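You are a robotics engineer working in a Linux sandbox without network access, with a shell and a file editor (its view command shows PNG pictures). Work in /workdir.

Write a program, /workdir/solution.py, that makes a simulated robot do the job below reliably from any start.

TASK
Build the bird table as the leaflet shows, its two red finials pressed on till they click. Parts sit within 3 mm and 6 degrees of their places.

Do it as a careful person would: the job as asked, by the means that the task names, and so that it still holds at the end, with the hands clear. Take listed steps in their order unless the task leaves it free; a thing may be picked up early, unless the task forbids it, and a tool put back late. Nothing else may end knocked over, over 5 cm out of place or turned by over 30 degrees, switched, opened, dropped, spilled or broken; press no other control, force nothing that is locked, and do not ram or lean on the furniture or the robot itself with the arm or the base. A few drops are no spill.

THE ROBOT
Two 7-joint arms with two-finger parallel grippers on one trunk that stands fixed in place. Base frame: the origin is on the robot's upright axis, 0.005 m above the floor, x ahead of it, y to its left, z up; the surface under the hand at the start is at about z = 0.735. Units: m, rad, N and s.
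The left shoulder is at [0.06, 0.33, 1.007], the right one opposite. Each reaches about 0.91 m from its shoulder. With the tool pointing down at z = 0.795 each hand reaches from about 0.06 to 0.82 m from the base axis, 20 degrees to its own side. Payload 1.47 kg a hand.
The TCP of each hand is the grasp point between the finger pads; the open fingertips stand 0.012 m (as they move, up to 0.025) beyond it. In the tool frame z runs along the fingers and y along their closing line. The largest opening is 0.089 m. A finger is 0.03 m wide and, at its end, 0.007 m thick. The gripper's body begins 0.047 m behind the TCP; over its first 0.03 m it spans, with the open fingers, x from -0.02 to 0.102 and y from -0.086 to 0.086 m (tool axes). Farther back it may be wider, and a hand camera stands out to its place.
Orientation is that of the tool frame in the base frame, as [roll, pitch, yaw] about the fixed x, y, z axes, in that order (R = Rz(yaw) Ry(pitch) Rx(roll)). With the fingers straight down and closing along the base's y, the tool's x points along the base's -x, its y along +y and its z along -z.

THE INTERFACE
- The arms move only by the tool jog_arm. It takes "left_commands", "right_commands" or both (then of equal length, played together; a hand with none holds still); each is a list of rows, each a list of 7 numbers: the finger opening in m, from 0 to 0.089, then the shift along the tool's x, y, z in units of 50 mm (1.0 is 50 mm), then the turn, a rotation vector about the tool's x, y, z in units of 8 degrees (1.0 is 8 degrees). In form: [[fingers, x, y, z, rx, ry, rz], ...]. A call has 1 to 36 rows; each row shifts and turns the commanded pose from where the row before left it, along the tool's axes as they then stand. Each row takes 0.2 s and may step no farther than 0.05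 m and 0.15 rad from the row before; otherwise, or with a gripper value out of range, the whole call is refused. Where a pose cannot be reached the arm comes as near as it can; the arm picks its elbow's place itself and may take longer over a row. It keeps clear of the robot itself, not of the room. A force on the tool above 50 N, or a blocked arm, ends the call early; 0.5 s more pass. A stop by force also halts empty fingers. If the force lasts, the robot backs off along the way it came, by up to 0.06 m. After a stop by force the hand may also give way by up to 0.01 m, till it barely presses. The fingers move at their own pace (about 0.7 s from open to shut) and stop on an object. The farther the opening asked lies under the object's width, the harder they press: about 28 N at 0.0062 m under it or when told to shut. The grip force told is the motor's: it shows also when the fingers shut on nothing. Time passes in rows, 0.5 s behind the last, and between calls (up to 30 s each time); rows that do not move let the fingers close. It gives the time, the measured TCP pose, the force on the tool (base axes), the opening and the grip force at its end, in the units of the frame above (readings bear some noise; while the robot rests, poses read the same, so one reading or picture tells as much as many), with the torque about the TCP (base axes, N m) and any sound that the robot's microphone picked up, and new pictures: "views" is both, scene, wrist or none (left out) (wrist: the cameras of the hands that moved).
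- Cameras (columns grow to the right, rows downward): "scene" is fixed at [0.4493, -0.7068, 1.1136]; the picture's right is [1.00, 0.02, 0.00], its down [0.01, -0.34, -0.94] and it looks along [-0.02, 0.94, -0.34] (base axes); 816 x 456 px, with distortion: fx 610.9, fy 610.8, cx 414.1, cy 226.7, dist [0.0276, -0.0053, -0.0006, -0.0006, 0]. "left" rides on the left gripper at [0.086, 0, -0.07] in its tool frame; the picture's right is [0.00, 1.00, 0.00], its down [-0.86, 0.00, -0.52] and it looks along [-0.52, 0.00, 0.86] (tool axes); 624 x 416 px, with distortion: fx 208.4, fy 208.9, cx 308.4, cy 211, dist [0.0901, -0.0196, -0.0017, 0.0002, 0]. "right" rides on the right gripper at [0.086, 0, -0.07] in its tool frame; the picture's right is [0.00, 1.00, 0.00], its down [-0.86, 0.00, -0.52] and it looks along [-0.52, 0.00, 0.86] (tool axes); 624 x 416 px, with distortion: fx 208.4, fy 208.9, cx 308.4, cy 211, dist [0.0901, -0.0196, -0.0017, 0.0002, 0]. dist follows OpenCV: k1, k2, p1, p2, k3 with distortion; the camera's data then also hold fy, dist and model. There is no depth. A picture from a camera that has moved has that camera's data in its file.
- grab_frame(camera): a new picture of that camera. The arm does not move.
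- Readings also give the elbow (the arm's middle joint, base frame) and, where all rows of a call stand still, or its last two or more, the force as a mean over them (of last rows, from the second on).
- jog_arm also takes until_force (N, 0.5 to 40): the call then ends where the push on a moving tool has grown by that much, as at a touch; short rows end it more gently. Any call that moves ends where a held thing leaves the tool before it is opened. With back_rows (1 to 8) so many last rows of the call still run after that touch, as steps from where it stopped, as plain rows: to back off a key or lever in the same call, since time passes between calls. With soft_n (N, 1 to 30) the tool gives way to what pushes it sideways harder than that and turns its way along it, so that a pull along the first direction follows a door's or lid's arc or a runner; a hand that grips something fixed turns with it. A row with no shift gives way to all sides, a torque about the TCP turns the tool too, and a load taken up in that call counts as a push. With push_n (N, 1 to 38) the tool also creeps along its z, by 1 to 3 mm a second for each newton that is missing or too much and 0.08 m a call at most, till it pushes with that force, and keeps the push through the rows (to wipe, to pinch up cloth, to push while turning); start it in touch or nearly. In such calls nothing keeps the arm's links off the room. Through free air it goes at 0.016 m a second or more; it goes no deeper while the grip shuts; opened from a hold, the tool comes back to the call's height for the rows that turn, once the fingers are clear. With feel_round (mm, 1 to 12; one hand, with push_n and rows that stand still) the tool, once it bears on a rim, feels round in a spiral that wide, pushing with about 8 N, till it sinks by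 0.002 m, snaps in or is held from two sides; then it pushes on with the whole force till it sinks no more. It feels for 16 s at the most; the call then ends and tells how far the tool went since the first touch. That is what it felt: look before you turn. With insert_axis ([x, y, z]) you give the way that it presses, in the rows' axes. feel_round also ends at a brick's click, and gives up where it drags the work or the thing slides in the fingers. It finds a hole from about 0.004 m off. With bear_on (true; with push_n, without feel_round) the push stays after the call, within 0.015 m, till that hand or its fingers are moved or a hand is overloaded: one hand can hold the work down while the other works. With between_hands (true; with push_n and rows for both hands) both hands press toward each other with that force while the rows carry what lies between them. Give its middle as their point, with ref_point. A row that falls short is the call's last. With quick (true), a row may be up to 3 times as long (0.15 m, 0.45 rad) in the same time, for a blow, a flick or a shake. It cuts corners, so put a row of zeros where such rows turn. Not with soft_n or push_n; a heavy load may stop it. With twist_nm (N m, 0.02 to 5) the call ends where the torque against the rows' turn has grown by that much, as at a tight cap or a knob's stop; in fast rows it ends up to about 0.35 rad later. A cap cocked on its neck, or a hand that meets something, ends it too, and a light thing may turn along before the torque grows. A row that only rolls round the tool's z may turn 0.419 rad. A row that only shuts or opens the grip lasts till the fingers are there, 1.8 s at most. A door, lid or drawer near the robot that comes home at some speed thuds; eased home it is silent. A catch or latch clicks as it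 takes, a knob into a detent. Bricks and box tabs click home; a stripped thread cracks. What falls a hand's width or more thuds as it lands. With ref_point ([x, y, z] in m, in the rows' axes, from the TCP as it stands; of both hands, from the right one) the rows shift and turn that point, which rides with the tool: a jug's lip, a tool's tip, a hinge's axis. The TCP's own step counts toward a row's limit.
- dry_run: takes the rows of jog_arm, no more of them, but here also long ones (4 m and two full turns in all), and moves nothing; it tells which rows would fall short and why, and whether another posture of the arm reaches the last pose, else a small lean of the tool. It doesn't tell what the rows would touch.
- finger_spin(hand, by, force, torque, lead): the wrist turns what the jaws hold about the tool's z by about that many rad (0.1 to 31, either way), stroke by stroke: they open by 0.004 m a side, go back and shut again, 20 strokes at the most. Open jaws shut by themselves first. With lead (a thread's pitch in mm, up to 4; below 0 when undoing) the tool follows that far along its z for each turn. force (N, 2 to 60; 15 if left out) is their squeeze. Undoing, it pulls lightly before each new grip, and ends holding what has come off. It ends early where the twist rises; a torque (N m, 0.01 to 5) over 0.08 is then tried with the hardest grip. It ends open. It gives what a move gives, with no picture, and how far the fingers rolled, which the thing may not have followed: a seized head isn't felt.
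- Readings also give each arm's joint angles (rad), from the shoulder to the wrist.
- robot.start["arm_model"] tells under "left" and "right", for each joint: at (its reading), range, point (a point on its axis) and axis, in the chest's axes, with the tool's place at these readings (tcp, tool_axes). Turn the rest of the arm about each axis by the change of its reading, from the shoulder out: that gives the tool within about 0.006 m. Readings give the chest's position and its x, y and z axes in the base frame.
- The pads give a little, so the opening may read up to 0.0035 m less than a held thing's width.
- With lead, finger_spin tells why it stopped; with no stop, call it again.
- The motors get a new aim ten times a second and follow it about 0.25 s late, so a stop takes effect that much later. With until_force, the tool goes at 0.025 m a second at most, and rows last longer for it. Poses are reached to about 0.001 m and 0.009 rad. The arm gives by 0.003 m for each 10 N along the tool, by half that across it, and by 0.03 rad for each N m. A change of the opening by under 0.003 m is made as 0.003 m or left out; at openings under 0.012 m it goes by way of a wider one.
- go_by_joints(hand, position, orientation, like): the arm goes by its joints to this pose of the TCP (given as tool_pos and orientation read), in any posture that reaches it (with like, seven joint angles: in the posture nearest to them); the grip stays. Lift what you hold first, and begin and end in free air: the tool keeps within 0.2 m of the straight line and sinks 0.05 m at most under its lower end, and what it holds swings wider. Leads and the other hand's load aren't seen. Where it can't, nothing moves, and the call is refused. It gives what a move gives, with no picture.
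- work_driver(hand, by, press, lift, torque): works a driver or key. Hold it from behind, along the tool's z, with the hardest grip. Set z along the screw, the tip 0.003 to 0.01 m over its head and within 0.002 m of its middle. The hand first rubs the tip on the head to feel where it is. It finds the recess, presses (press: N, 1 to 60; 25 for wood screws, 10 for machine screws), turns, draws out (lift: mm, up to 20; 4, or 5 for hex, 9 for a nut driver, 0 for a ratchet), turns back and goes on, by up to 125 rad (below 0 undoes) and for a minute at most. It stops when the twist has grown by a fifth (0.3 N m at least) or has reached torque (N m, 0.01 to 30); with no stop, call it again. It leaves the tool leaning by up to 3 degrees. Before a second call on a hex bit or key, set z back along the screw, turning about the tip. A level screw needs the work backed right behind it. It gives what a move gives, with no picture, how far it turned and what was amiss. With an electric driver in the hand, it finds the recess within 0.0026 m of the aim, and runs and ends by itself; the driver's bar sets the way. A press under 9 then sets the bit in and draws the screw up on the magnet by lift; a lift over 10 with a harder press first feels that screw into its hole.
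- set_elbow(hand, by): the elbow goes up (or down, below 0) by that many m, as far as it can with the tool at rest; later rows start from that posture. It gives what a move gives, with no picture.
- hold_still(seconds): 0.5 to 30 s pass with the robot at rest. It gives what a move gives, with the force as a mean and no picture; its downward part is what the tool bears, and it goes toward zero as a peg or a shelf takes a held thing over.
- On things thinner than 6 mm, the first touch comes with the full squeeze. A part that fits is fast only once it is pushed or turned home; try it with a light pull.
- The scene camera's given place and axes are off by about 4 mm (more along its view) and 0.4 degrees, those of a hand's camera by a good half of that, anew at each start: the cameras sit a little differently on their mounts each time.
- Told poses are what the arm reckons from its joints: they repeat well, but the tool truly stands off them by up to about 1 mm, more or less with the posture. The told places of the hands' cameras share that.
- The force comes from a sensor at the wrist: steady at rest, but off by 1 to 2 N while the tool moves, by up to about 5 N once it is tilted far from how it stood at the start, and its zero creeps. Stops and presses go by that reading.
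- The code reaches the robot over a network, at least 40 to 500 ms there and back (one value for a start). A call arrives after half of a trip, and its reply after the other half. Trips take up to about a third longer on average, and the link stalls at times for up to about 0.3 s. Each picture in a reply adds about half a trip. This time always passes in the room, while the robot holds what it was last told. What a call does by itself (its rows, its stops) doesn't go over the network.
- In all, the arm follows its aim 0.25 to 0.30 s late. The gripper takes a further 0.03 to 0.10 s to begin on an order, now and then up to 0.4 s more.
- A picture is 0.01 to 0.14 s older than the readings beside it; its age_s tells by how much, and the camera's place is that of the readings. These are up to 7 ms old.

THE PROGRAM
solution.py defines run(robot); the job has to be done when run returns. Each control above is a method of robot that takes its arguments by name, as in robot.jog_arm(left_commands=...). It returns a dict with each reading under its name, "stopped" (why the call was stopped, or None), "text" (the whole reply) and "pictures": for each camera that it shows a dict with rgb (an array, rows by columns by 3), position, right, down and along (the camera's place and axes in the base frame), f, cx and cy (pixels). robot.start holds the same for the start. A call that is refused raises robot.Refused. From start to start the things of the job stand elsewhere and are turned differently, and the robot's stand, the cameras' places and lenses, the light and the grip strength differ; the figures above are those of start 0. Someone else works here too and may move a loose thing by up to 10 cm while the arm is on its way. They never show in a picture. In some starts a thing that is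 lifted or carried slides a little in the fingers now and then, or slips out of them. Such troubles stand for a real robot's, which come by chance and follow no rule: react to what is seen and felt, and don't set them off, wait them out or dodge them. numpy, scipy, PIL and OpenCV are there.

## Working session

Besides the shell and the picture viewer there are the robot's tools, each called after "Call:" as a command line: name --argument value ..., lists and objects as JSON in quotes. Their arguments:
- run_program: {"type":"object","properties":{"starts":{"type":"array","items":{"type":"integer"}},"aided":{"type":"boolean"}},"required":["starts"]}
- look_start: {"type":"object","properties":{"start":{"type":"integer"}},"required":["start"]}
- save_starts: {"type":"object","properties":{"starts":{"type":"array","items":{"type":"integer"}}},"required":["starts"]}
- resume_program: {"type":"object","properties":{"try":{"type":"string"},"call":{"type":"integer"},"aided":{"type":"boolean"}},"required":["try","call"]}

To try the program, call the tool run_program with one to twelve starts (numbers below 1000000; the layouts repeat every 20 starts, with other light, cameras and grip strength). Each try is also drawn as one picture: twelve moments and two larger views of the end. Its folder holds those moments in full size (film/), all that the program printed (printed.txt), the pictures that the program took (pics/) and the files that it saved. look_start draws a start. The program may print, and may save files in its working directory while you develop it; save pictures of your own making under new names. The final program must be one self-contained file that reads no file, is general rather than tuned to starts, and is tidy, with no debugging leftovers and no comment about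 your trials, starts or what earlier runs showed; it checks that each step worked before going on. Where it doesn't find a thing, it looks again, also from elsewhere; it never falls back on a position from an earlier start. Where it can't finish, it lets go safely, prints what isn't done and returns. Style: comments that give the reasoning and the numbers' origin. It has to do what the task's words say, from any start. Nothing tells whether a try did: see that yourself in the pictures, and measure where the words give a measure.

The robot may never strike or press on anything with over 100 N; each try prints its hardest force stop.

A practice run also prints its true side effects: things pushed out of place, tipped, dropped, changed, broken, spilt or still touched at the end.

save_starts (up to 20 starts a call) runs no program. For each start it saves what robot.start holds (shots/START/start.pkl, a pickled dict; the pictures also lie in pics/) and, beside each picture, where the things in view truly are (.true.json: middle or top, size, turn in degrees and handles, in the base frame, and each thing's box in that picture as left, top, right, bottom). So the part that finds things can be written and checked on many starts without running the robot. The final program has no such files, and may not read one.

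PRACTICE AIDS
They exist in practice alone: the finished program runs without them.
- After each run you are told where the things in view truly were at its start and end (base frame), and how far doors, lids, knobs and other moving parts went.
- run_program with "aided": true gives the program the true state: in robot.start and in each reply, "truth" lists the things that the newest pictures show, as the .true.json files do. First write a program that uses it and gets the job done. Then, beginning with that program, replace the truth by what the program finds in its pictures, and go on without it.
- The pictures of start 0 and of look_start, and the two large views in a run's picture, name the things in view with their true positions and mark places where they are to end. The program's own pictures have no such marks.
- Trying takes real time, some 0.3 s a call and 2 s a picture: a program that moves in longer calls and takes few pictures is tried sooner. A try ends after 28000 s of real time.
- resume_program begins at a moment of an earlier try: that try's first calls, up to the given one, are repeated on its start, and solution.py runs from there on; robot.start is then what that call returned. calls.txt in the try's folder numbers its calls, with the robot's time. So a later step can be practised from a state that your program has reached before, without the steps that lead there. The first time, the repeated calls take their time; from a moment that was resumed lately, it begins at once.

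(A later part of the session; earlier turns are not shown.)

```bash
cd /workdir/dev; cat src/80_build.py; cat rec.py
```

```text
# ----------------------------------------------------------------------------
# Handling the parts
# ----------------------------------------------------------------------------

GENTLE = 3.0       # N; just above the force sensor's error in motion
SEATED = 1.5 * MM  # the height at which a seated part is felt scatters by about 1 mm
GOLDEN_ANGLE = 137.5 * DEG


def reach_round(bench, arm, part, tool):
    """Bring the open fingers round a part.

    Where their tips come close to what it lies on, they feel for that, which corrects the part's
    height: the pictures may be 3 mm off in it, and a low part is squeezed out of a shallow grip.
    """
    others = [body for body in bench.bodies if body is not part]
    room = next((way for way in np.arange(1, 17) * MM / 4 if bench.clearance(
        arm.load_at(shift(-Z * way) @ tool)[0], MM, others) < 0), None)
    arm.line(tool @ shift(-Z * (HOVER - 0.01)))
    if (arm.feel(tool, 4 * MM, GENTLE)
            or room and arm.feel(shift(-Z * (room + 4 * MM)) @ tool, 1 * MM, GENTLE)):
        error = arm.T[2, 3] - tool[2, 3] + (room or np.inf)
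        log("  touched", step_between(arm.T, tool) / spread(1, 1), "room", room and room / MM, "error", round(error / MM, 1))  # dev
        if error > 4 * MM:
            raise Setback(f"the fingers met something by the {part.shape.name}")
        part.T = shift(Z * error) @ part.T
        tool = shift(Z * error) @ tool
    if room:
        arm.line(tool)


def take(bench, carry):
    """Grip a part and lift it, from the table or out of the other hand."""
    arm, part, giver = carry.arm, carry.part, bench.rig.other(carry.arm)
    part.T, views = carry.start, []
    if giver.held:
        bench.travel(giver, giver.carry.goal @ inverse(giver.held.T))
        look_at_load(bench, giver, [])
        part.T = giver.T @ giver.held.T @ inverse(giver.carry.goal) @ carry.start

    def sight():
        views.append(bench.rig.view(arm.side))
        if giver.held:
            fit(views, [Freedom([part], spread(1.5, 0.7))], [], 6)
            log("  in the air", support(views, [part], []), step_between(carry.start, part.T) / spread(1, 1))  # dev
        else:
            bench.confirm(views, part)
        return part.T @ carry.grip

    arm.set_jaws(carry.opening)
    hover = part.T @ carry.grip @ shift(-Z * HOVER)
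    bench.travel(arm, hover)
    tool = sight()
    try:
        reach_round(bench, arm, part, tool)
        tool = sight()
        if step_between(arm.T, tool)[2] > 1.2 * MM:  # from close up it proves to lie deeper
            log("  deeper", step_between(arm.T, tool) / spread(1, 1))  # dev
            arm.feel(tool, 1 * MM, GENTLE)
        arm.set_jaws(carry.width - 8 * MM)
        log("  gripped", round((arm.opening - carry.width) / MM, 1), step_between(arm.T, tool) / spread(1, 1), arm.force)  # dev
        if not arm.grips(carry.width):
            raise Setback(f"the fingers missed the {part.shape.name}")
    except Setback:
        arm.set_jaws(carry.opening)
        arm.line(hover)
        raise
    # Closing has centred the part between the pads and squared it up with them.
    left_over = step_between(arm.T, tool) * (1, 0, 1, 0, 1, 0)
    arm.held = Body(part.shape, nudged(pose(), left_over) @ inverse(carry.grip), arm)
    arm.carry = carry
    if giver.held:
        let_go(giver)
    else:
        bench.loose.remove(part)
        arm.line(shift(way_out(part.T) * 0.03) @ arm.aim, 10 * MM)
    check_load(bench, arm, [])


def look_at_load(bench, arm, views, proof=0.2):
    """Add a picture to views, and find from them all how the part sits in the fingers.

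    Little of it shows, so a slide is believed only if it fits better by proof,
    and by more if it is neither up, down nor a turn between the pads.
    """
    views.append(bench.rig.view(arm.side))
    plain = [view.without(bench.bodies, [arm.held]) for view in views]
    down = unit(-arm.T[2, :3] * (1, 0, 1))
    pads = shift(Z * (fingertip(arm.carry.width) - 8 * MM)) @ turn_onto(Z, down)
    note(held=(arm.held.shape.name, arm.held.T, arm.carry.width, len(views), len(bench.built)))  # dev

    def fitted(step, doubt, reach):
        body = Body(arm.held.shape, nudged(pads, step) @ inverse(pads) @ arm.held.T, arm)
        fit(plain, [Freedom([body], doubt, pads)], [], reach)
        sideways = step_between(pads, body.T @ inverse(arm.held.T) @ pads)[0]
        return support(plain, [body], [])[0] - 0.02 * abs(sideways) / MM, body.T

    steady = fitted(np.zeros(6), spread((0.2, 0.3, 0.02), 0.3), 3)
    slides = [(-3, 0), (3, 0), (0, -5), (0, 5)]
    if steady[0] < CONVINCING:
        slides += [(drop, 0) for drop in range(6, 34, 3)]
        slides += [(drop, side * angle) for drop in (0, 4) for side in (-1, 1) for angle in (9, 16, 24)]
    slid = max((fitted(spread(Z * drop, Y * angle), spread((1, 0.3, 3), (0.3, 5, 0.3)), 6)
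                for drop, angle in slides), key=lambda option: option[0])
    rel = lambda T: step_between(pads, T @ inverse(arm.held.T) @ pads) / spread(1, 1)  # dev
    log("  in hand", round(steady[0], 2), rel(steady[1]), "loose", round(slid[0], 2), rel(slid[1]), "SLID" * bool(slid[0] > steady[0] + proof))  # dev
    arm.held.T = slid[1] if slid[0] > steady[0] + proof else steady[1]


def check_load(bench, arm, views, proof=0.2):
    """Look at the held part; if it has slid far, it has to be put down and taken anew."""
    look_at_load(bench, arm, views, proof)
    if np.any(np.abs(step_between(arm.carry.grip, inverse(arm.held.T))) > spread(8, 12)):
        raise Mishap(f"the {arm.held.shape.name} has slid in the fingers")


def let_go(arm):
    arm.held = None
    arm.set_jaws(arm.carry.opening)
    arm.line(arm.aim @ shift(-Z * HOVER), 12 * MM)


def put_down(bench, arm, T):
    bench.travel(arm, shift(Z * 0.025) @ T @ inverse(arm.held.T))
    look_at_load(bench, arm, [])
    tool = T @ inverse(arm.held.T)
    if not arm.feel(shift(Z * 7 * MM) @ tool, 4 * MM, GENTLE):
        arm.feel(shift(-Z * 0.015) @ tool, 1 * MM, GENTLE)
    log("  put down", (arm.T - tool)[:3, 3] / MM)  # dev
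    bench.loose.append(Body(arm.held.shape, T))
    let_go(arm)


def drag(bench, carry):
    """Draw a part along under the shut fingertips, whose rubber holds it better than the table."""
    arm, part, tool = carry.arm, carry.part, carry.start @ carry.grip
    arm.set_jaws(0)
    bench.travel(arm, shift(Z * 0.025) @ tool)
    touched = arm.feel(shift(-Z * 7 * MM) @ tool, 1.5 * MM, GENTLE)
    log("  drag", touched, (arm.T - tool)[:3, 3] / MM, (carry.goal - carry.start)[:3, 3] / MM)  # dev
    if touched and arm.T[2, 3] < tool[2, 3] + 0.012:
        arm.line(shift(-Z * 2.5 * MM) @ arm.aim)  # that presses with about 4 N
        arm.feel(carry.goal @ inverse(carry.start) @ arm.aim, 4 * MM, 3 * GENTLE)
        log("  dragged", (arm.T - tool)[:3, 3] / MM, arm.force)  # dev
    arm.line(shift(Z * 0.02) @ arm.aim)
    arm.failures.append((tool, Setback.blame))  # should it not have moved
    bench.loose.remove(part)
    bench.hunt(part.shape, moved(carry.goal, part.shape.centre), 0)


def free_hand(bench, arm):
    """Put down what the hand still holds, on the nearest free spot that suits its grip."""
    if arm.held and not arm.grips(arm.carry.width):
        arm.held = None
    if not arm.held:
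        return
    shape, grip = arm.held.shape, inverse(arm.held.T)
    rest = min(shape.rests, key=lambda rest: lean_cost(rest @ np.array(shape.twins) @ grip).min())
    for T in itertools.islice(free_spots(bench, arm.held, rest, [arm.T[:3, 3]]), 60):
        poses = T @ np.array(shape.twins)
        costs = lean_cost(poses @ grip) + arm.kinematics.strain(shift(Z * 0.03) @ poses @ grip)
        T = poses[costs.argmin()]
        if costs.min() < np.inf and all(bench.clearance(body, MM) >= MM
                                        for body in approach(T @ grip, arm.carry.opening)):
            break
    else:
        T = arm.carry.start
    put_down(bench, arm, T)


class Insertion:
    """Setting the held part into its place.

    The fits are as close as the arm's own scatter, about 0.4 mm, so a part may land on a rim.
    It is then wiggled, and failing that lifted a little and tapped down at spots round about.
    A tenon is only tapped: urged over its rim, it pivots in the fingers and wedges in its hole.
    """

    ROUNDS, TAPS = 4, 10

    def __init__(self, bench, arm, place):
        self.bench, self.arm, self.place = bench, arm, place
        self.goal = bench.goal(place)
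        self.twin = inverse(self.goal) @ arm.carry.goal
        self.has_tenon = place.shape in WITH_TENON

    def tool_at(self, height, aside=pose()):
        return self.goal @ shift(Z * height) @ aside @ self.twin @ inverse(self.arm.held.T)

    @property
    def height(self):
        """How far the part stands over its seat."""
        return (inverse(self.goal) @ self.arm.T @ self.arm.held.T @ inverse(self.twin))[2, 3]

    def shifted(self, vector):
        """The tool's aim, shifted along the axes of the place."""
        return shift(self.goal[:3, :3] @ vector) @ self.arm.aim

    def line_up(self, proof):
        """Look at the part and its place together, on the way down to just over it."""
        bench, arm, hover, views = self.bench, self.arm, self.place.depth + 0.025, []
        bench.travel(arm, self.tool_at(hover))
        check_load(bench, arm, views)
        if not bench.follow_floor(views):
            bench.find_floor()
            self.goal, views = bench.goal(self.place), []
            bench.travel(arm, self.tool_at(hover))
        self.goal = bench.goal(self.place)
        if arm.feel(self.tool_at(self.place.depth + 7 * MM), 5 * MM, GENTLE):
            arm.line(self.tool_at(hover))
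            raise Mishap(f"the {self.place.shape.name} met something over its place")
        check_load(bench, arm, views, proof)
        bench.follow_floor(views[-1:])
        self.goal = bench.locate(self.place, views)

    def lower(self):
        """Go down till the part bears on something, and tell whether that is its seat."""
        for force in (GENTLE, 2 * GENTLE):
            if not self.arm.feel(self.shifted(-Z * (self.height + 0.01)), 1 * MM, force):
                raise Setback(f"the {self.place.shape.name} finds nothing to sit on")
            log("  down", force, (inverse(self.goal) @ self.arm.T @ self.arm.held.T @ inverse(self.twin))[:3, 3] / MM, self.arm.force)  # dev
            if self.has_tenon:
                return self.height < self.place.depth / 2
            if self.height < SEATED + CATCH * (self.place.shape is FINIAL):
                return True
        return False

    def wiggle(self):
        """Rub round in a spiral and back, aiming 2.5 mm too low, which presses with 4 N."""
        rows = np.arange(MOST_ROWS)
        radii = np.interp(rows, (0, 28, rows[-1]), (0, 1.4 * MM, 0))
        sunk = np.interp(rows, (-1, 3), (0, 2.5 * MM))
        path = np.c_[radii * np.cos(0.8 * rows), radii * np.sin(0.8 * rows), -sunk]
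        log("  wiggle")  # dev
        self.arm.follow([self.shifted(vector) for vector in path])

    def spot(self, tap, pitch):
        """Taps lie on a sunflower spiral, narrow along the closing line where the camera is sure."""
        across = unit((inverse(self.goal) @ self.arm.T)[:3, 1] * (1, 1, 0))
        angle = tap * GOLDEN_ANGLE
        way = np.cos(angle) * np.cross(across, Z) + 0.6 * np.sin(angle) * across
        return shift(pitch * np.sqrt(tap) * way) @ turn(Z * 0.25 * DEG * np.sin(1.7 * tap))

    def tap_round(self, pitch):
        # Nothing but the seat stops a part this low, though it may have slid in the fingers.
        engaged = min(self.place.depth / 2, 4.5 * MM)
        for tap in range(self.TAPS):
            over = self.height + 2.5 * MM if tap else self.place.depth + 4 * MM
            self.arm.follow([self.shifted(Z * (over - self.height)),
                             self.tool_at(over, self.spot(tap, pitch))])
            seated = self.lower()
            if not (seated or self.has_tenon) and (tap % 4 == 1 or self.height < engaged):
                self.wiggle()
                seated = self.lower() or self.height < engaged
            if seated:
                log("  TAPS", self.place.shape.name, tap + 1, round(self.height / MM, 1))  # dev
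                return True
        return False

    def run(self):
        for round_ in range(self.ROUNDS):
            self.line_up(0.08 if round_ else 0.16)
            seated = False
            try:
                seated = self.tap_round((0.5 + 0.2 * round_) * MM * (-1) ** round_)
            finally:
                if not seated:
                    rise = self.place.depth + 0.025 - self.height
                    self.arm.line(self.shifted(Z * rise), 4 * MM)
            if seated:
                return
        raise Setback(f"the {self.place.shape.name} does not go in")


def press_home(bench, T):
    """Press on the ball of the finial at T with shut fingertips, ever harder, till it clicks."""
    rig, (centre, radius) = bench.rig, FINIAL.knobs[0]
    tools = np.array([pointing_down(moved(T, centre), yaw * DEG, pitch * DEG)
                      @ shift(-Z * (radius + fingertip(0)))
                      for pitch in range(-30, 31, 10) for yaw in range(0, 360, 20)])
    free = [bench.clearance(Body(gripper_shape(0), shift(Z * 0.02) @ tool), 0.012) >= 0.012
            for tool in tools]
    costs = np.array([np.where(free, 6 * lean_cost(tools), np.inf) + arm.blame(tools)
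                      + arm.kinematics.strain(shift(Z * 0.015) @ tools) for arm in rig.arms])
    hand, best = np.unravel_index(costs.argmin(), costs.shape)
    arm, tool = rig.arms[hand], tools[best]
    if costs[hand, best] == np.inf:
        raise Setback("no hand can press on the finial")
    arm.set_jaws(0)
    bench.travel(arm, shift(Z * 0.025) @ tool)
    arm.line(shift(Z * 7 * MM) @ tool)
    for force in (GENTLE, 10, 16, 22, 28, 34, 40):  # push fits take up to 35 N
        bears = arm.feel(shift(-Z * 0.028) @ tool, 1.5 * MM, force)
        log("  press", force, round((arm.T[2, 3] - tool[2, 3]) / MM, 1), arm.force, rig.clicked)  # dev
        if rig.clicked or not bears:
            break
    arm.line(shift(Z * 0.035) @ tool)
    if not rig.clicked:
        arm.failures.append((tool, Setback.blame))
        raise Setback("the finial does not click")


# ----------------------------------------------------------------------------
# The job
# ----------------------------------------------------------------------------

class Builder:
    TURNS = 30  # for one place; a carry takes one, and a setback a second for looking again

    def __init__(self, robot):
        self.rig = Rig(robot)
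        self.bench = Bench(self.rig)
        self.order = PLACES
        self.carry = None  # the one last begun

    def vacant(self):
        built = self.bench.built
        return [place for place in self.order if not (built and self.bench.occupant(place, built))]

    def survey(self):
        """Find everything, from other sides if need be. What still lacks is hunted for later."""
        bench = self.bench
        for skew in (0, 20, -20, 40):
            try:
                bench.survey(skew * DEG)
            except Setback as setback:
                print(f"Looking again: {setback}.")
                log("SETBACK", setback)  # dev
                continue
            if len(bench.loose) >= len(PLACES) - abs(skew) / 10:
                # Within a step the far places come first, so the hand need not reach over parts.
                self.order = [place for step in STEPS
                              for place in sorted(step, key=lambda place: -bench.goal(place)[0, 3])]
                return
        raise Setback("the kit was not found")

    def advance(self, place):
        """Do the next thing towards filling a place."""
        bench, self.carry = self.bench, None
        part = bench.occupant(place, bench.loose)
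        if not part:
            route = plan(bench, place)
            log("PLAN", place.shape.name, route.final, round(route.cost, 1), *[(c.arm.side, [int(np.degrees(np.arccos(np.clip(-(T @ c.grip)[2, 2], -1, 1)))) for T in (c.start, c.goal)], (c.grip[:3, 3] / MM).round().tolist()) for c in route.carries])  # dev
            for self.carry in route.carries:
                if not self.carry.width:
                    drag(bench, self.carry)
                    return
                take(bench, self.carry)
            arm = self.carry.arm
            if not route.final:
                put_down(bench, arm, self.carry.goal)
                return
            self.rig.clicked = False
            Insertion(bench, arm, place).run()
            let_go(arm)
            if place.shape is FINIAL and self.rig.clicked:
                bench.loose.append(Body(FINIAL, bench.goal(place)))
            else:
                bench.inspect(arm, place)
            return
        if place.shape is FINIAL and not self.rig.clicked:
            press_home(bench, bench.goal(place))
        self.rig.clicked = False
        bench.loose.remove(part)
        bench.built.append(Body(place.shape, bench.goal(place)))
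        for arm in self.rig.arms:
            arm.failures.clear()
        dump(bench, f"bench{len(bench.built) - 1}")  # dev

    def regroup(self, place, blame, skew):
        """After a setback: free the hands, and see how things stand where it happened."""
        bench = self.bench
        parts = [body for body in bench.loose if body.shape is place.shape]
        spot = (bench.built[:1] + parts)[-1].centre
        if self.carry:
            carry, self.carry = self.carry, None
            failed = carry.goal if carry.arm.held else carry.start
            carry.arm.failures.append((failed @ carry.grip, blame))
            holder = next((arm for arm in self.rig.arms if arm.held), carry.arm)
            spot = moved(holder.T, Z * HOVER)
        for arm in self.rig.arms:
            free_hand(bench, arm)
        bench.review(spot, skew, 1)
        bench.hunt(place.shape, spot, skew + 40 * DEG)
        dump(bench, f"regroup{_REC.n}")  # dev

    def build(self):
        if not self.bench.built:  # dev
            self.survey()
        dump(self.bench, "bench")  # dev
        turns, trouble = collections.Counter(), None
        while self.vacant():
            place = self.vacant()[0]
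            turns[id(place)] += 1
            if turns[id(place)] > self.TURNS:
                dump(self.bench, "stuck")  # dev
                raise Setback(f"the {place.shape.name} could not be brought into its place")
            try:
                if trouble:
                    self.regroup(place, trouble.blame, 25 * DEG * np.sin(turns[id(place)] - 2))
                else:
                    self.advance(place)
                trouble = None
            except Setback as setback:
                print(f"Looking again: {setback}.")
                log("SETBACK", setback)  # dev
                trouble = setback
        self.bench.check_over()

    def stand_back(self):
        """Put down whatever is still held, and take the hands away."""
        for arm in sorted(self.rig.arms, key=lambda arm: not arm.held):
            try:
                free_hand(self.bench, arm)
                self.bench.park(arm)
            except Setback as setback:
                print(f"The {arm.side} hand stays where it is: {setback}.")


def run(robot):
    builder = Builder(robot)
    try:
        builder.build()
        print("The bird table is built, and both finials have clicked.")
    except Setback as setback:
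        left = collections.Counter(place.shape.name for place in builder.vacant())
        print(f"Stopped, as {setback}. Not done:",
              ", ".join(f"{count} x {name}" for name, count in left.items()))
    finally:
        builder.stand_back()
# ---- dev recorder -----------------------------------------------------------
import pickle as _pk, time as _tm, traceback as _tb
np.set_printoptions(precision=2,suppress=True,linewidth=200)
_LOG=None; _REC=None
def log(*a):
    print(f'[{_REC.n if _REC else 0}]',*a,file=_LOG,flush=True)
def desc(b): return f"{b.shape.name} {b.centre/MM} {Rotation.from_matrix(b.T[:3,:3]).as_euler('xyz',degrees=True)}"
def dump(bench,name):
    _pk.dump(dict(table=bench.table,mounts=bench.rig.mounts,n=_REC.n,aims=[(a.aim,a.jaws) for a in bench.rig.arms],**{k:[(b.shape.name,b.T) for b in getattr(bench,k)] for k in('fixtures','loose','built')}),open(f'{name}.pkl','wb'))
class _Rec:
    def __init__(s,robot):
        s.r=robot; s.start=robot.start; s.Refused=robot.Refused; s.f=open('rec.pkl','wb'); s.n=0; s.put('start',{},robot.start); s.t=0
    def put(s,name,k,o):
        if isinstance(o,dict):
            o=dict(o); o['pictures']={c:{a:b for a,b in p.items() if a!='rgb'} for c,p in o.get('pictures',{}).items()}
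        _pk.dump((name,k,o),s.f); s.f.flush()
    def __getattr__(s,name):
        def f(**k):
            s.n+=1; t=_tm.time()
            try: o=getattr(s.r,name)(**k)
            except s.Refused as e: s.put(name,k,str(e)); log('REFUSED',name,e); raise
            s.t+=_tm.time()-t
            s.put(name,k,o)
            if o.get('heard'): log('HEARD',o['heard'])
            if o.get('stopped') and 'until_force' not in k: log('STOPPED',o['stopped'])
            return o
        return f
_run=run
def run(robot):
    global _LOG,_REC
    _LOG=open('log.txt','w'); _REC=_Rec(robot); t=_tm.time()
    try: _run(_REC)
    except Exception as e: log(_tb.format_exc()); print('EXC',repr(e))
    finally: log('wall',round(_tm.time()-t),'in calls',round(_REC.t),'cpu',round(_tm.process_time()))
def resumed(robot,run_dir,name):
    "dev: a Builder in the state of a dump"
    d='/workdir/runs/'+run_dir; now=robot.start
    f=open(d+'/rec.pkl','rb'); robot.start=_pk.load(f)[2]
    robot.f.seek(0); robot.f.truncate(); robot.put('start',{},{**robot.start,'pictures':{c:p for c,p in now.get('pictures',{}).items()}})
    B=Builder(robot); D=_pk.load(open(f'{d}/{name}.pkl','rb')); b=B.bench
    S={s.name:s for s in list(globals().values())+list(TRAYS) if isinstance(s,Shape)}
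    for k in D['mounts']: B.rig.mounts[k][:]=D['mounts'][k]
    for k in('fixtures','loose','built'): setattr(b,k,[Body(S[n],T) for n,T in D[k]])
    b.table=D['table']
    for a,(aim,jaws) in zip(B.rig.arms,D['aims']): a.read(now); a.aim,a.jaws=aim,jaws
    return B
def note(**k):
    with open('notes.pkl','ab') as f: _pk.dump((_REC.n,k),f)
```

```bash
cd /workdir/dev; cat lg.sh ev.sh pics.py top.py txt.py ed.py off.py t39.py; ls ../runs | tail -14; grep -n "SETBACK" ../runs/032_start126/log.txt | head -40
```

```text
#!/bin/bash
# lg.sh run from to
awk -F'[][]' -v a=$2 -v b=$3 '$2>=a && $2<=b' /workdir/runs/$1/log.txt | tr -s ' ' | sed 's/\[ /[/g; s/ \]/]/g' | cut -c1-170
#!/bin/bash
# ev.sh run : only the notable events
grep -E "PLAN|SLID|SETBACK|TAPS|REFUSED|STOPPED|HEARD|Error|touched|wall [0-9]|DROPPED|UPRIGHT|GAVE|FLOOR" /workdir/runs/$1/log.txt | tr -s ' ' | sed "s/\[ /[/g; s/ \]/]/g; s/\.0\([],]\)/\1/g; s/[',]//g" | cut -c1-${2:-130}
# pics.py run from to [scale] : sheet of the program's pictures, and the calls
from off import *
d,a,b=sys.argv[1],int(sys.argv[2]),int(sys.argv[3]); sc=float(sys.argv[4]) if len(sys.argv)>4 else 0.8
R=records(d); ims=[]; rig=Rig(Fake(R))
for i,(n,k,o) in enumerate(R):
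    if not a<=i<=b: continue
    if not isinstance(o,dict): print(i,n,k,o); continue
    for c,p in o['pictures'].items(): ims.append(label(cv2.imread(p['file'])[:,:,::-1],i))
    if n!='grab_frame' and len(sys.argv)<6:
        s=k.get('hand') or ('left' if 'left_commands' in k else 'right')
        print(i,n[:3],s[0],o['clock'],np.array(o[s+'_tool_pos'])/MM,np.degrees(o[s+'_orientation']).round(),o[s+'_wrist_force'],round(o[s+'_gripper_width']/MM,1),o[s+'_finger_force'],(o['stopped'] or '')[:60])
save('a',sheet(ims[:12],2 if sc>0.9 else 3,sc))
# top.py run:dump:shapename ... : last review views round the loose part, with outlines
from t26 import *
ims=[]
for a in sys.argv[1:]:
    d,name,sh=a.split(':'); b=loadbench(d,name); R=records(d); n=pickle.load(open(f'/workdir/runs/{d}/{name}.pkl','rb'))['n']
    parts=[x for x in b.loose if x.shape.name.endswith(sh)]
    print(a,n,'table',round(b.table/MM),[desc(p) for p in parts])
    V=lastviews(R,b,n)
    for v in V:
        if parts:
            u,w=np.rint(v.project(parts[-1].centre)).astype(int); im=cv2.copyMakeBorder(draw(v,parts[-1:],2,b.bodies),200,200,200,200,0)
            u,w=np.clip(u,0,623),np.clip(w,0,415); im=im[2*w:2*w+400,2*u:2*u+400]
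        else: im=cv2.resize(v.rgb,(400,400))
        ims.append(label(im,f'{d[-3:]} {v.n}'))
    ims+=[np.zeros((400,400,3),np.uint8)]*(4-len(V))
save('a',sheet(ims,4))
from off import *
R=records(sys.argv[1])
for i in map(int,sys.argv[2:]):
    n,k,o=R[i]; print(i,n,{a:(b if 'commands' not in a else (len(b),np.sum(b,0)[1:]*[50,50,50,8,8,8])) for a,b in k.items()})
    print(o if isinstance(o,str) else o['text'][:700]); print(' stopped:',None if isinstance(o,str) else o['stopped'])
def sub(p,a,b):
    s=open('/workdir/dev/src/'+p).read(); assert s.count(a)==1,(p,a,s.count(a)); open('/workdir/dev/src/'+p,'w').write(s.replace(a,b))
def between(p,a,b,new):
    s=open('/workdir/dev/src/'+p).read(); i=s.index(a); j=s.index(b,i+1) if b else len(s); open('/workdir/dev/src/'+p,'w').write(s[:i]+new+s[j:])
# offline helpers: load sources, replay recordings
import glob,os,pickle,time,sys,json
for _f in sorted(glob.glob('/workdir/dev/src/*.py')): exec(compile(open(_f).read(),_f,'exec'))
from util import save,sheet,label
np.set_printoptions(precision=2,suppress=True,linewidth=200)
def log(*a): print(*a)
def records(d):
    d=glob.glob('/workdir/runs/'+d)[0]; out=[]
    with open(d+'/rec.pkl','rb') as f:
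        while True:
            try: out.append(pickle.load(f))
            except EOFError: break
    files={c:sorted(glob.glob(f'{d}/pics/*_{c}.png'),key=lambda p:int(os.path.basename(p).split('_')[0])) for c in('scene','left','right')}
    for n,k,o in out:
        if isinstance(o,dict):
            for c,p in o['pictures'].items(): p['file']=files[c].pop(0) if files[c] else None
    return out
def withrgb(o):
    o=dict(o); o['pictures']={c:{**p,'rgb':cv2.imread(p['file'])[:,:,::-1].copy()} for c,p in o['pictures'].items()}; return o
class Fake:
    class Refused(Exception): pass
    def __init__(s,recs): s.recs=recs; s.start=withrgb(recs[0][2]); s.n=0
def allviews(d):
    R=records(d); rig=Rig(Fake(R)); V=[]
    for i,(n,k,o) in enumerate(R):
        if not isinstance(o,dict): continue
        for a in rig.arms:
            if a.side+'_tool_pos' in o: a.read(o)
        for c in o['pictures']:
            rig.robot.grab_frame=lambda camera: withrgb(o); v=rig.view(c); v.cam=c; v.n=i; V.append(v)
    return R,rig,V
def draw(v,bodies,k=2,others=None):
    im=cv2.resize(v.rgb,None,fx=k,fy=k,interpolation=cv2.INTER_CUBIC)
    for b in bodies:
        t=Trace(v,b,bodies if others is None else others,3)
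        if not len(t): continue
        e,w=t.match(0,1)
        for p,x in zip(t.pixels,w): cv2.circle(im,tuple(np.round(((p+.5)*k-.5)*16).astype(int).tolist()),12,(0,255,0) if x>0.4 else (255,0,255),-1,cv2.LINE_AA,4)
    return im
def desc(b): return f"{b.shape.name} {b.centre/MM} {Rotation.from_matrix(b.T[:3,:3]).as_euler('xyz',degrees=True)}"
def loadscene(d):
    R,rig,V=allviews('00[67]_start'+str(d))
    B,m,sl=pickle.load(open(f'/workdir/tmp/scene{d}.pkl','rb'))
    for k in m: rig.mounts[k][:]=m[k]
    for v,s in zip(V,sl): v.slack[:]=s
    S={s.name:s for s in globals().values() if isinstance(s,Shape)}; S.setdefault('tray',Shape("tray","grey",[Z]).block(329.6,299.6,11.3))
    return R,rig,V,[Body(S[n],T) for n,T in B]
def loadbench(d,name='bench'):
    R=records(d); rig=Rig(Fake(R)); b=Bench(rig); D=pickle.load(open(glob.glob(f'/workdir/runs/{d}/{name}.pkl')[0],'rb'))
    S={s.name:s for s in list(globals().values())+list(TRAYS) if isinstance(s,Shape)}
    for k in D['mounts']: rig.mounts[k][:]=D['mounts'][k]
    for k in('fixtures','loose','built'): setattr(b,k,[Body(S[n],T) for n,T in D[k]])
    b.table=D['table']; return b
def runviews(d,name='bench'):
    R,rig,V=allviews(d); b=loadbench(d,name)
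    for k in rig.mounts: rig.mounts[k][:]=b.rig.mounts[k]
    return R,b,{v.n:v for v in V if v.n}
def crop(v,b,r=45,k=5,others=(),over=True):
    u,w=np.rint(v.project(moved(b.seen_at(v),b.shape.centre))).astype(int)
    im=draw(v,[b] if over else [],k,list(others)); im=cv2.copyMakeBorder(im,r*k,r*k,r*k,r*k,0)
    return im[max(w,0)*k:(max(w,0)+2*r)*k,max(u,0)*k:(max(u,0)+2*r)*k]
class Replay(Fake):
    def __getattr__(s,name):
        def f(**k):
            s.n+=1; n,kk,o=s.recs[s.n]; assert n==name,(s.n,n,name); return withrgb(o)
        return f
def dump(*a): pass
def viewat(R,b,n):
    rig=b.rig; m=n
    while 'left_tool_pos' not in R[m][2]: m-=1
    for a in rig.arms: a.read(R[m][2])
    rig.robot.grab_frame=lambda camera: withrgb(R[n][2]); v=rig.view(R[n][1]['camera']); v.n=n; return v
def note(**k): pass
import os; os.environ['OPENBLAS_NUM_THREADS']='1'
from off import *
def notes(d):
    N={}
    with open(f'/workdir/runs/{d}/notes.pkl','rb') as f:
        while True:
            try: n,k=pickle.load(f); N[n]=k
            except EOFError: return N
if __name__=='__main__':
  tot=0; ds=np.arange(46,52,.5); hs=(25,25.5,26)
  tb=0; db=np.arange(39,45,.5); hb=(2,3,4,5)
  for d in ['032_start%d'%s for s in(124,125,127,128,129,131,136,138,157)]:
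    R=records(d); b=loadbench(d,'bench6')
    for n,k in notes(d).items():
        if k['held'][0]=='seed dish':
            v=viewat(R,b,n); arm=[a for a in b.rig.arms if a.side==R[n][1]['camera']][0]
            x=Body(DISH,k['held'][1],arm); fit([v],[Freedom([x],spread((.3,.3,.05),.3))],[],3)
            def sc(D,h):
                s=Shape('x','blue',is_round=True).turned([(1,0),(1,3)],[]).hole((0,0,h),D); t=Trace(v,Body(s,x.T,arm),[],2); return t.match(0,1.)[1][t.kinds==MOUTH].mean()
            tot=tot+np.array([[sc(D,h) for D in ds] for h in hs]); tb=tb+np.array([[sc(D,h) for D in db] for h in hb])
  print(ds); print(tot/27); print(db); print(tb/27)
031_start122
031_start123
032_start124
032_start125
032_start126
032_start127
032_start128
032_start129
032_start130
032_start131
032_start136
032_start137
032_start138
032_start157
309:[478] SETBACK the roof panel slipped out of the fingers
318:[500] SETBACK the fingers met something by the roof panel
323:[518] SETBACK the fingers met something by the roof panel
328:[536] SETBACK the fingers met something by the roof panel
333:[554] SETBACK the fingers met something by the roof panel
338:[572] SETBACK the fingers met something by the roof panel
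343:[589] SETBACK the fingers met something by the roof panel
348:[607] SETBACK the fingers met something by the roof panel
353:[628] SETBACK the fingers met something by the roof panel
358:[646] SETBACK the fingers met something by the roof panel
363:[663] SETBACK the fingers met something by the roof panel
368:[681] SETBACK the fingers met something by the roof panel
373:[701] SETBACK the fingers met something by the roof panel
378:[719] SETBACK the fingers met something by the roof panel
383:[739] SETBACK the fingers met something by the roof panel
```

```bash
cd /workdir/dev; ./lg.sh 032_start126 465 560; ls ../runs/032_start126/*.pkl | tr '\n' ' ' | sed 's#../runs/032_start126/##g'; python pics.py 032_start126 474 502
```

```text
[466] floor [-0.1 0.42 -0.12 0.03 -0.03 -0.03] 0.37 13.0
[466] built [[0.1, 0.0, 0.0, 0.0, 0.9, 0.0, 0.0, 0.0, 0.6, 0.0, 0.7, 0.0, 0.8, 0.4, 0.4, 0.6], [0.4, 1.0, 1.0, 0.0, 0.6, 1.6, 1.3, 0.0, 0.1, 0.0, 0.3, 0.9, 1.0, 1.6, 1.6,
[466] SITS roof panel [0.74 0.24 0.36 0.3 0.66 0.66 0.66] 1.9 0.6 [-0.16 -0.1 0.32]
[466] PLAN roof panel True 2.4 ('left', [0, 27], [-0.0, 0.0, 37.0])
[469] confirm 0.82 [0.28 -0.36 0.05] rival 0.82 1
[472] confirm 0.84 [-0.02 0.09 0.04] rival 0.85 0
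[473] gripped 0.3 [-0.08 0.4 0.39 -0.05 0.05 -0.01] [-0.1 0.1 -0.6]
[475] in hand 0.81 [-0.03 0.13 -0.03 -0.06 -0.09 0.] loose 0.84 [0.11 0.1 -0.36 -0.06 -0.07 -0.] 
[477] STOPPED stopped (left hand): the held thing left the tool; the commanded pose is now the measured one
[478] SETBACK the roof panel slipped out of the fingers
[491] floor [0.09 -0.36 0.3 -0.08 -0.03 0.03] 0.69 1.8
[491] SITS roof panel [0.75 0.02 0.09 0.11 0.11 0.29 0.67] 1.4 0.9 [0.15 -0.79 0.05]
[491] belief 0.29
[491] SITS roof panel [0.04 -0.04 -0.04 -0.03 -0.03 -0.04 -0.03] 2.9 2.1 [0.11 0.56 1.51]
[491] found 1 0.84 roof panel [482.82 300.17 762.43] [174.13 2.37 -158.37] 0.84
[491] PLAN roof panel True 13.5 ('right', [6, 75], [56.0, 12.0, -7.0]) ('left', [74, 2], [-0.0, 1.0, 40.0])
[497] confirm 0.89 [0.48 -0.75 0.14] rival 0.91 2
[499] touched [-0.41 -1.04 16.48 0.04 -0.22 -0.1] room None error inf
[500] SETBACK the fingers met something by the roof panel
[511] floor [-0.1 0.05 -0.15 -0.01 0.03 -0.01] 0.61 0.7
[511] PLAN roof panel True 14.7 ('left', [6, 67], [-56.0, 12.0, -7.0]) ('right', [67, 17], [56.0, 7.0, 39.0])
[515] confirm 0.9 [0.14 -0.4 0.02] rival 0.89 0
[517] touched [-0.47 -0.46 18.59 -0.15 0.2 -0.2] room None error inf
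[518] SETBACK the fingers met something by the roof panel
[529] floor [0.06 -0.06 0.16 0.02 -0.02 -0.1] 0.66 0.8
[529] PLAN roof panel True 15.6 ('left', [6, 70], [0.0, 12.0, -7.0]) ('right', [70, 17], [56.0, 7.0, 39.0])
[533] confirm 0.91 [-0.04 -0.27 0.18] rival 0.92 0
[535] touched [0.45 -0.56 18.21 -0.09 -0.02 0.06] room None error inf
[536] SETBACK the fingers met something by the roof panel
[546] floor [-0.02 -0.09 -0.05 0.02 -0.01 0.04] 0.65 1.0
[546] PLAN roof panel True 16.7 ('right', [6, 75], [56.0, 12.0, -7.0]) ('left', [74, 2], [-0.0, 1.0, 40.0])
[551] confirm 0.84 [0.09 -0.73 0.16] rival 0.88 2
[553] touched [-0.5 0.17 16.14 0.08 0.01 -0.26] room None error inf
[554] SETBACK the fingers met something by the roof panel
bench.pkl bench1.pkl bench10.pkl bench11.pkl bench12.pkl bench13.pkl bench14.pkl bench15.pkl bench16.pkl bench2.pkl bench3.pkl bench4.pkl bench5.pkl bench6.pkl bench7.pkl bench8.pkl bench9.pkl notes.pkl rec.pkl regroup491.pkl regroup511.pkl regroup529.pkl regroup546.pkl regroup565.pkl regroup582.pkl regroup600.pkl regroup620.pkl regroup639.pkl regroup656.pkl regroup674.pkl regroup693.pkl regroup712.pkl regroup732.pkl regroup749.pkl stuck.pkl 474 jog l 873.8 [346.5 542.8 823.7] [-180.    0.   -2.] [0.0, 0.5, -1.8] 13.9 19.7 
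476 jog l 875.8 [347.  543.  848.8] [-180.    0.   -2.] [-0.1, 0.5, -2.3] 13.9 19.7 
477 go_ l 878.1 [496.5 269.6 957.8] [-180.  -27.  -68.] [0.1, -0.4, -0.8] 5.5 0.0 stopped (left hand): the held thing left the tool; the comma
478 hol r 880.4 [ 329.9 -550.5 1070.1] [180.  -0. -90.] [0.9, 0.8, -0.6] 88.8 0.1 
479 jog l 881.7 [496.2 270.1 987.8] [-179.  -27.  -68.] [0.0, 0.2, -0.9] 6.0 0.1 
480 go_ l 886.3 [393.6 185.3 987.6] [180. -35.  34.] [-0.5, 0.8, -0.3] 6.0 0.0 
481 jog l 887.5 [393.1 184.7 937. ] [-180.  -35.   34.] [-0.2, 0.3, -0.2] 6.0 0.1 
482 jog l 889.1 [393.1 185.1 937.1] [-180.  -35.   34.] [-0.3, 0.6, -0.8] 88.8 0.1 
484 jog l 891.2 [393.2 185.6 988.2] [180. -35.  34.] [-0.2, 0.7, -0.7] 88.8 0.1 
485 go_ l 893.4 [475.7 292.  987.7] [180.  15. 125.] [0.0, 0.0, -0.8] 88.8 0.1 
486 jog l 894.4 [475.3 292.1 968.3] [180.  15. 124.] [0.0, 0.3, -0.4] 88.8 0.0 
488 go_ l 900.5 [417.6 228.9 969.1] [ 180.   15. -146.] [0.0, 0.4, -0.7] 88.8 0.1 
490 go_ l 903.4 [438.1 347.3 938.2] [-180.  -35.  -55.] [0.0, 0.0, -0.3] 88.8 0.1 
492 jog r 921.9 [ 329.8 -550.5 1070.1] [180.  -0. -90.] [0.9, 0.7, -0.9] 23.5 0.0 
493 go_ l 925.9 [ 329.7  550.5 1069.9] [180.   0.  90.] [0.4, 0.2, -1.0] 88.8 0.0 
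494 go_ r 929.0 [ 598.3 -235.3 1087.1] [-178.   -2.   11.] [0.8, 1.1, -0.9] 23.5 0.2 
495 go_ r 931.0 [417.3 267.8 993. ] [178.  -6. 112.] [0.9, 0.8, -0.4] 23.5 0.1 
496 jog r 934.1 [427.  282.9 832.9] [178.  -6. 112.] [0.9, 0.8, -0.7] 23.5 0.1 
498 jog r 935.7 [427.2 283.3 823.2] [177.  -6. 112.] [0.9, 0.6, -0.6] 23.5 0.0 
499 jog r 938.6 [427.6 286.4 793.9] [177.  -6. 112.] [0.9, 0.9, 0.0] 23.5 0.0 stopped in row 10 (right hand): the force on the tool change
500 jog r 940.7 [426.7 283.2 831.4] [178.  -6. 112.] [0.9, 0.7, -0.7] 23.5 0.1 
501 jog r 943.9 [418.5 269.4 992.2] [178.  -6. 112.] [0.9, 0.8, -0.7] 23.5 0.1 
502 go_ r 945.9 [ 597.7 -230.1 1086.9] [-179.   -3.   11.] [0.9, 0.4, -0.9] 23.5 0.1 
```

View /workdir/tmp/a.png

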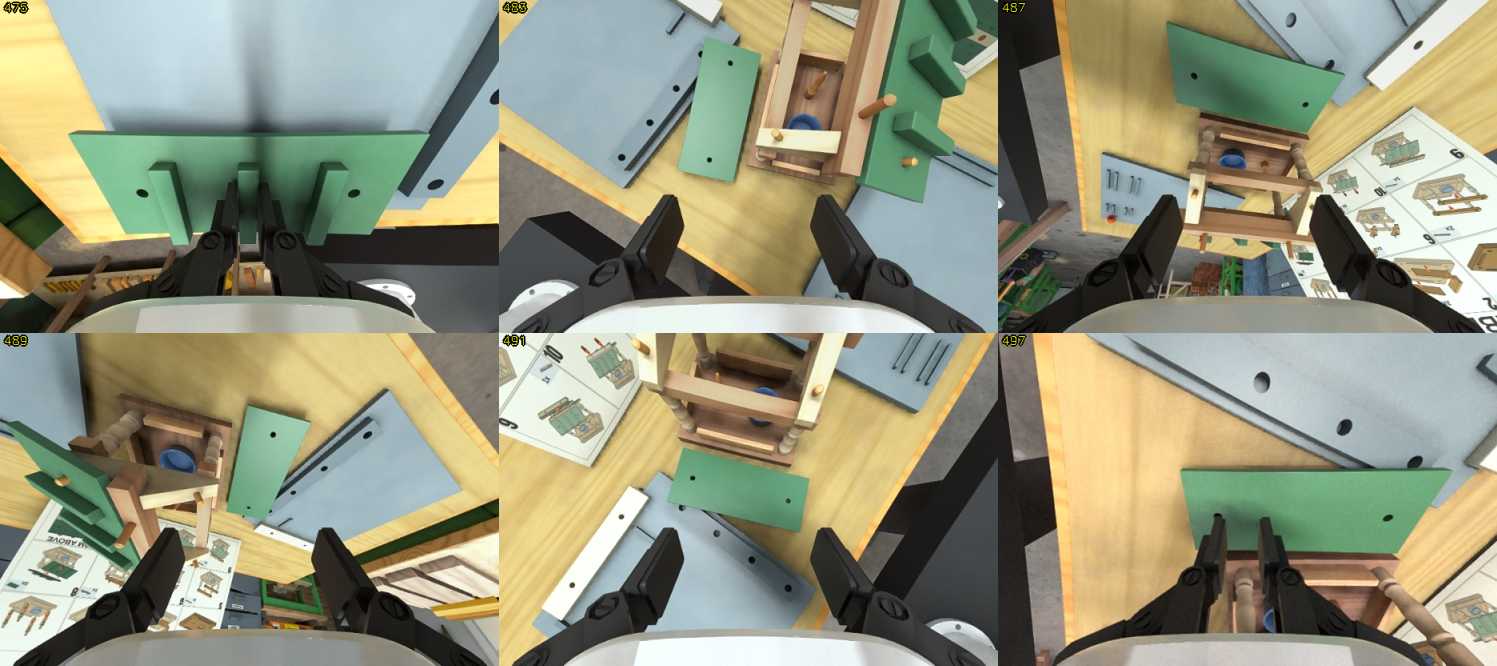

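```bash
cd /workdir/dev; ./lg.sh 032_start137 178 225; python pics.py 032_start137 180 222 0.8 q
```

```text
[178] floor [-0.02 -0.94 -0.44 0.02 0.02 -0.1] 0.59 6.3
[178] built [[0.6, 0.7, 0.7, 0.5, 0.5], [1.2, 1.1, 1.5, 1.2, 1.4]]
[178] SITS apple peg [0.67 0.19 0.35 0.29 0.6 0.57 0.57] 1.9 0.7 [0.02 -0.47 -0.37]
[178] PLAN seed dish True 1.0 ('right', [14, 15], [3.0, 0.0, 33.0])
[181] confirm 0.62 [0.8 -1.43 -0.02] rival 0.76 3
[184] confirm 0.55 [0.64 -0.64 -0.67] rival 0.63 3
[185] gripped -0.6 [-0.4 0.91 0.33 -0.2 0.08 -0.02] [0.2 0.5 0.4]
[187] in hand 0.46 [-0.54 0.26 0. 0.12 0.19 -0.01] loose 0.66 [-2.48 0.49 3.89 0.02 -2.08 -0.01] SLID
[191] in hand 0.34 [-0.12 -0.01 0. -0.04 0.09 0.] loose 0.61 [-2.73 -0.08 2.94 -0.05 3.23 0.01] SLID
[191] floor [0.45 0.23 -0.02 0.01 0.01 -0.11] 0.7 2.9
[193] in hand 0.53 [-0.25 -0. -0. 0. -0.23 0.] loose 0.59 [0.73 -0.74 1.12 -0.18 -3.94 0.09] 
[193] floor [-0.3 0.09 0.11 0.02 0.02 0.21] 0.71 2.4
[193] mates 1 [0.18 -0.04 0.05 0.03 0.04 -0.11]
[195] down 3.0 [-0.38 -0.44 -1.19] [0.2 0.6 0.7]
[195] TAPS seed dish 1 -1.2
[201] floor [0.02 -0.24 -0.24 -0. 0.02 0.01] 0.64 8.5
[201] built [[0.6, 0.8, 0.7, 0.5, 0.6, 0.7], [1.1, 1.7, 1.5, 1.2, 1.1, 1.9]]
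[201] SITS seed dish [0.34 0.23 0.28 0.24 0.35 0.34] 1.6 3.5 [-0.46 -0.36 -0.62]
[201] PLAN post True 0.9 ('left', [0, 0], [-0.0, 0.0, 93.0])
[207] confirm 0.53 [0.82 -0.2 0.] rival 0.54 0
[210] confirm 0.6 [-0.1 0.1 0.29] rival 0.64 0
[211] gripped -0.1 [0.03 -0.22 -0.48 0.02 0.04 -0.37] [0.2 0. -0.4]
[213] in hand 0.57 [-0.02 0.05 -0. 0.3 0.32 0.] loose 0.57 [-0.37 0.05 0.27 0.3 0.62 0.] 
[217] in hand 0.6 [0.2 0.35 0. -0.07 -0.18 -0.] loose 0.61 [-0.24 0.35 0.5 -0.07 0.08 0.] 
[217] floor [1.26 0.04 0.04 -0. -0.01 -0.08] 0.56 2.4
[219] in hand 0.59 [-0.03 0.11 0. -0.04 0.03 0.] loose 0.57 [-0.56 0.1 0.44 -0.05 0.31 0.] 
[219] floor [-0.33 -0.19 0.07 -0. -0. -0.04] 0.55 2.1
[219] mates 1 [0.36 0.13 0.11 -0. 0.05 0.03]
[221] down 3.0 [0.62 -0.03 0.58] [0.3 0.1 0.1]
[221] TAPS post 1 0.6
```

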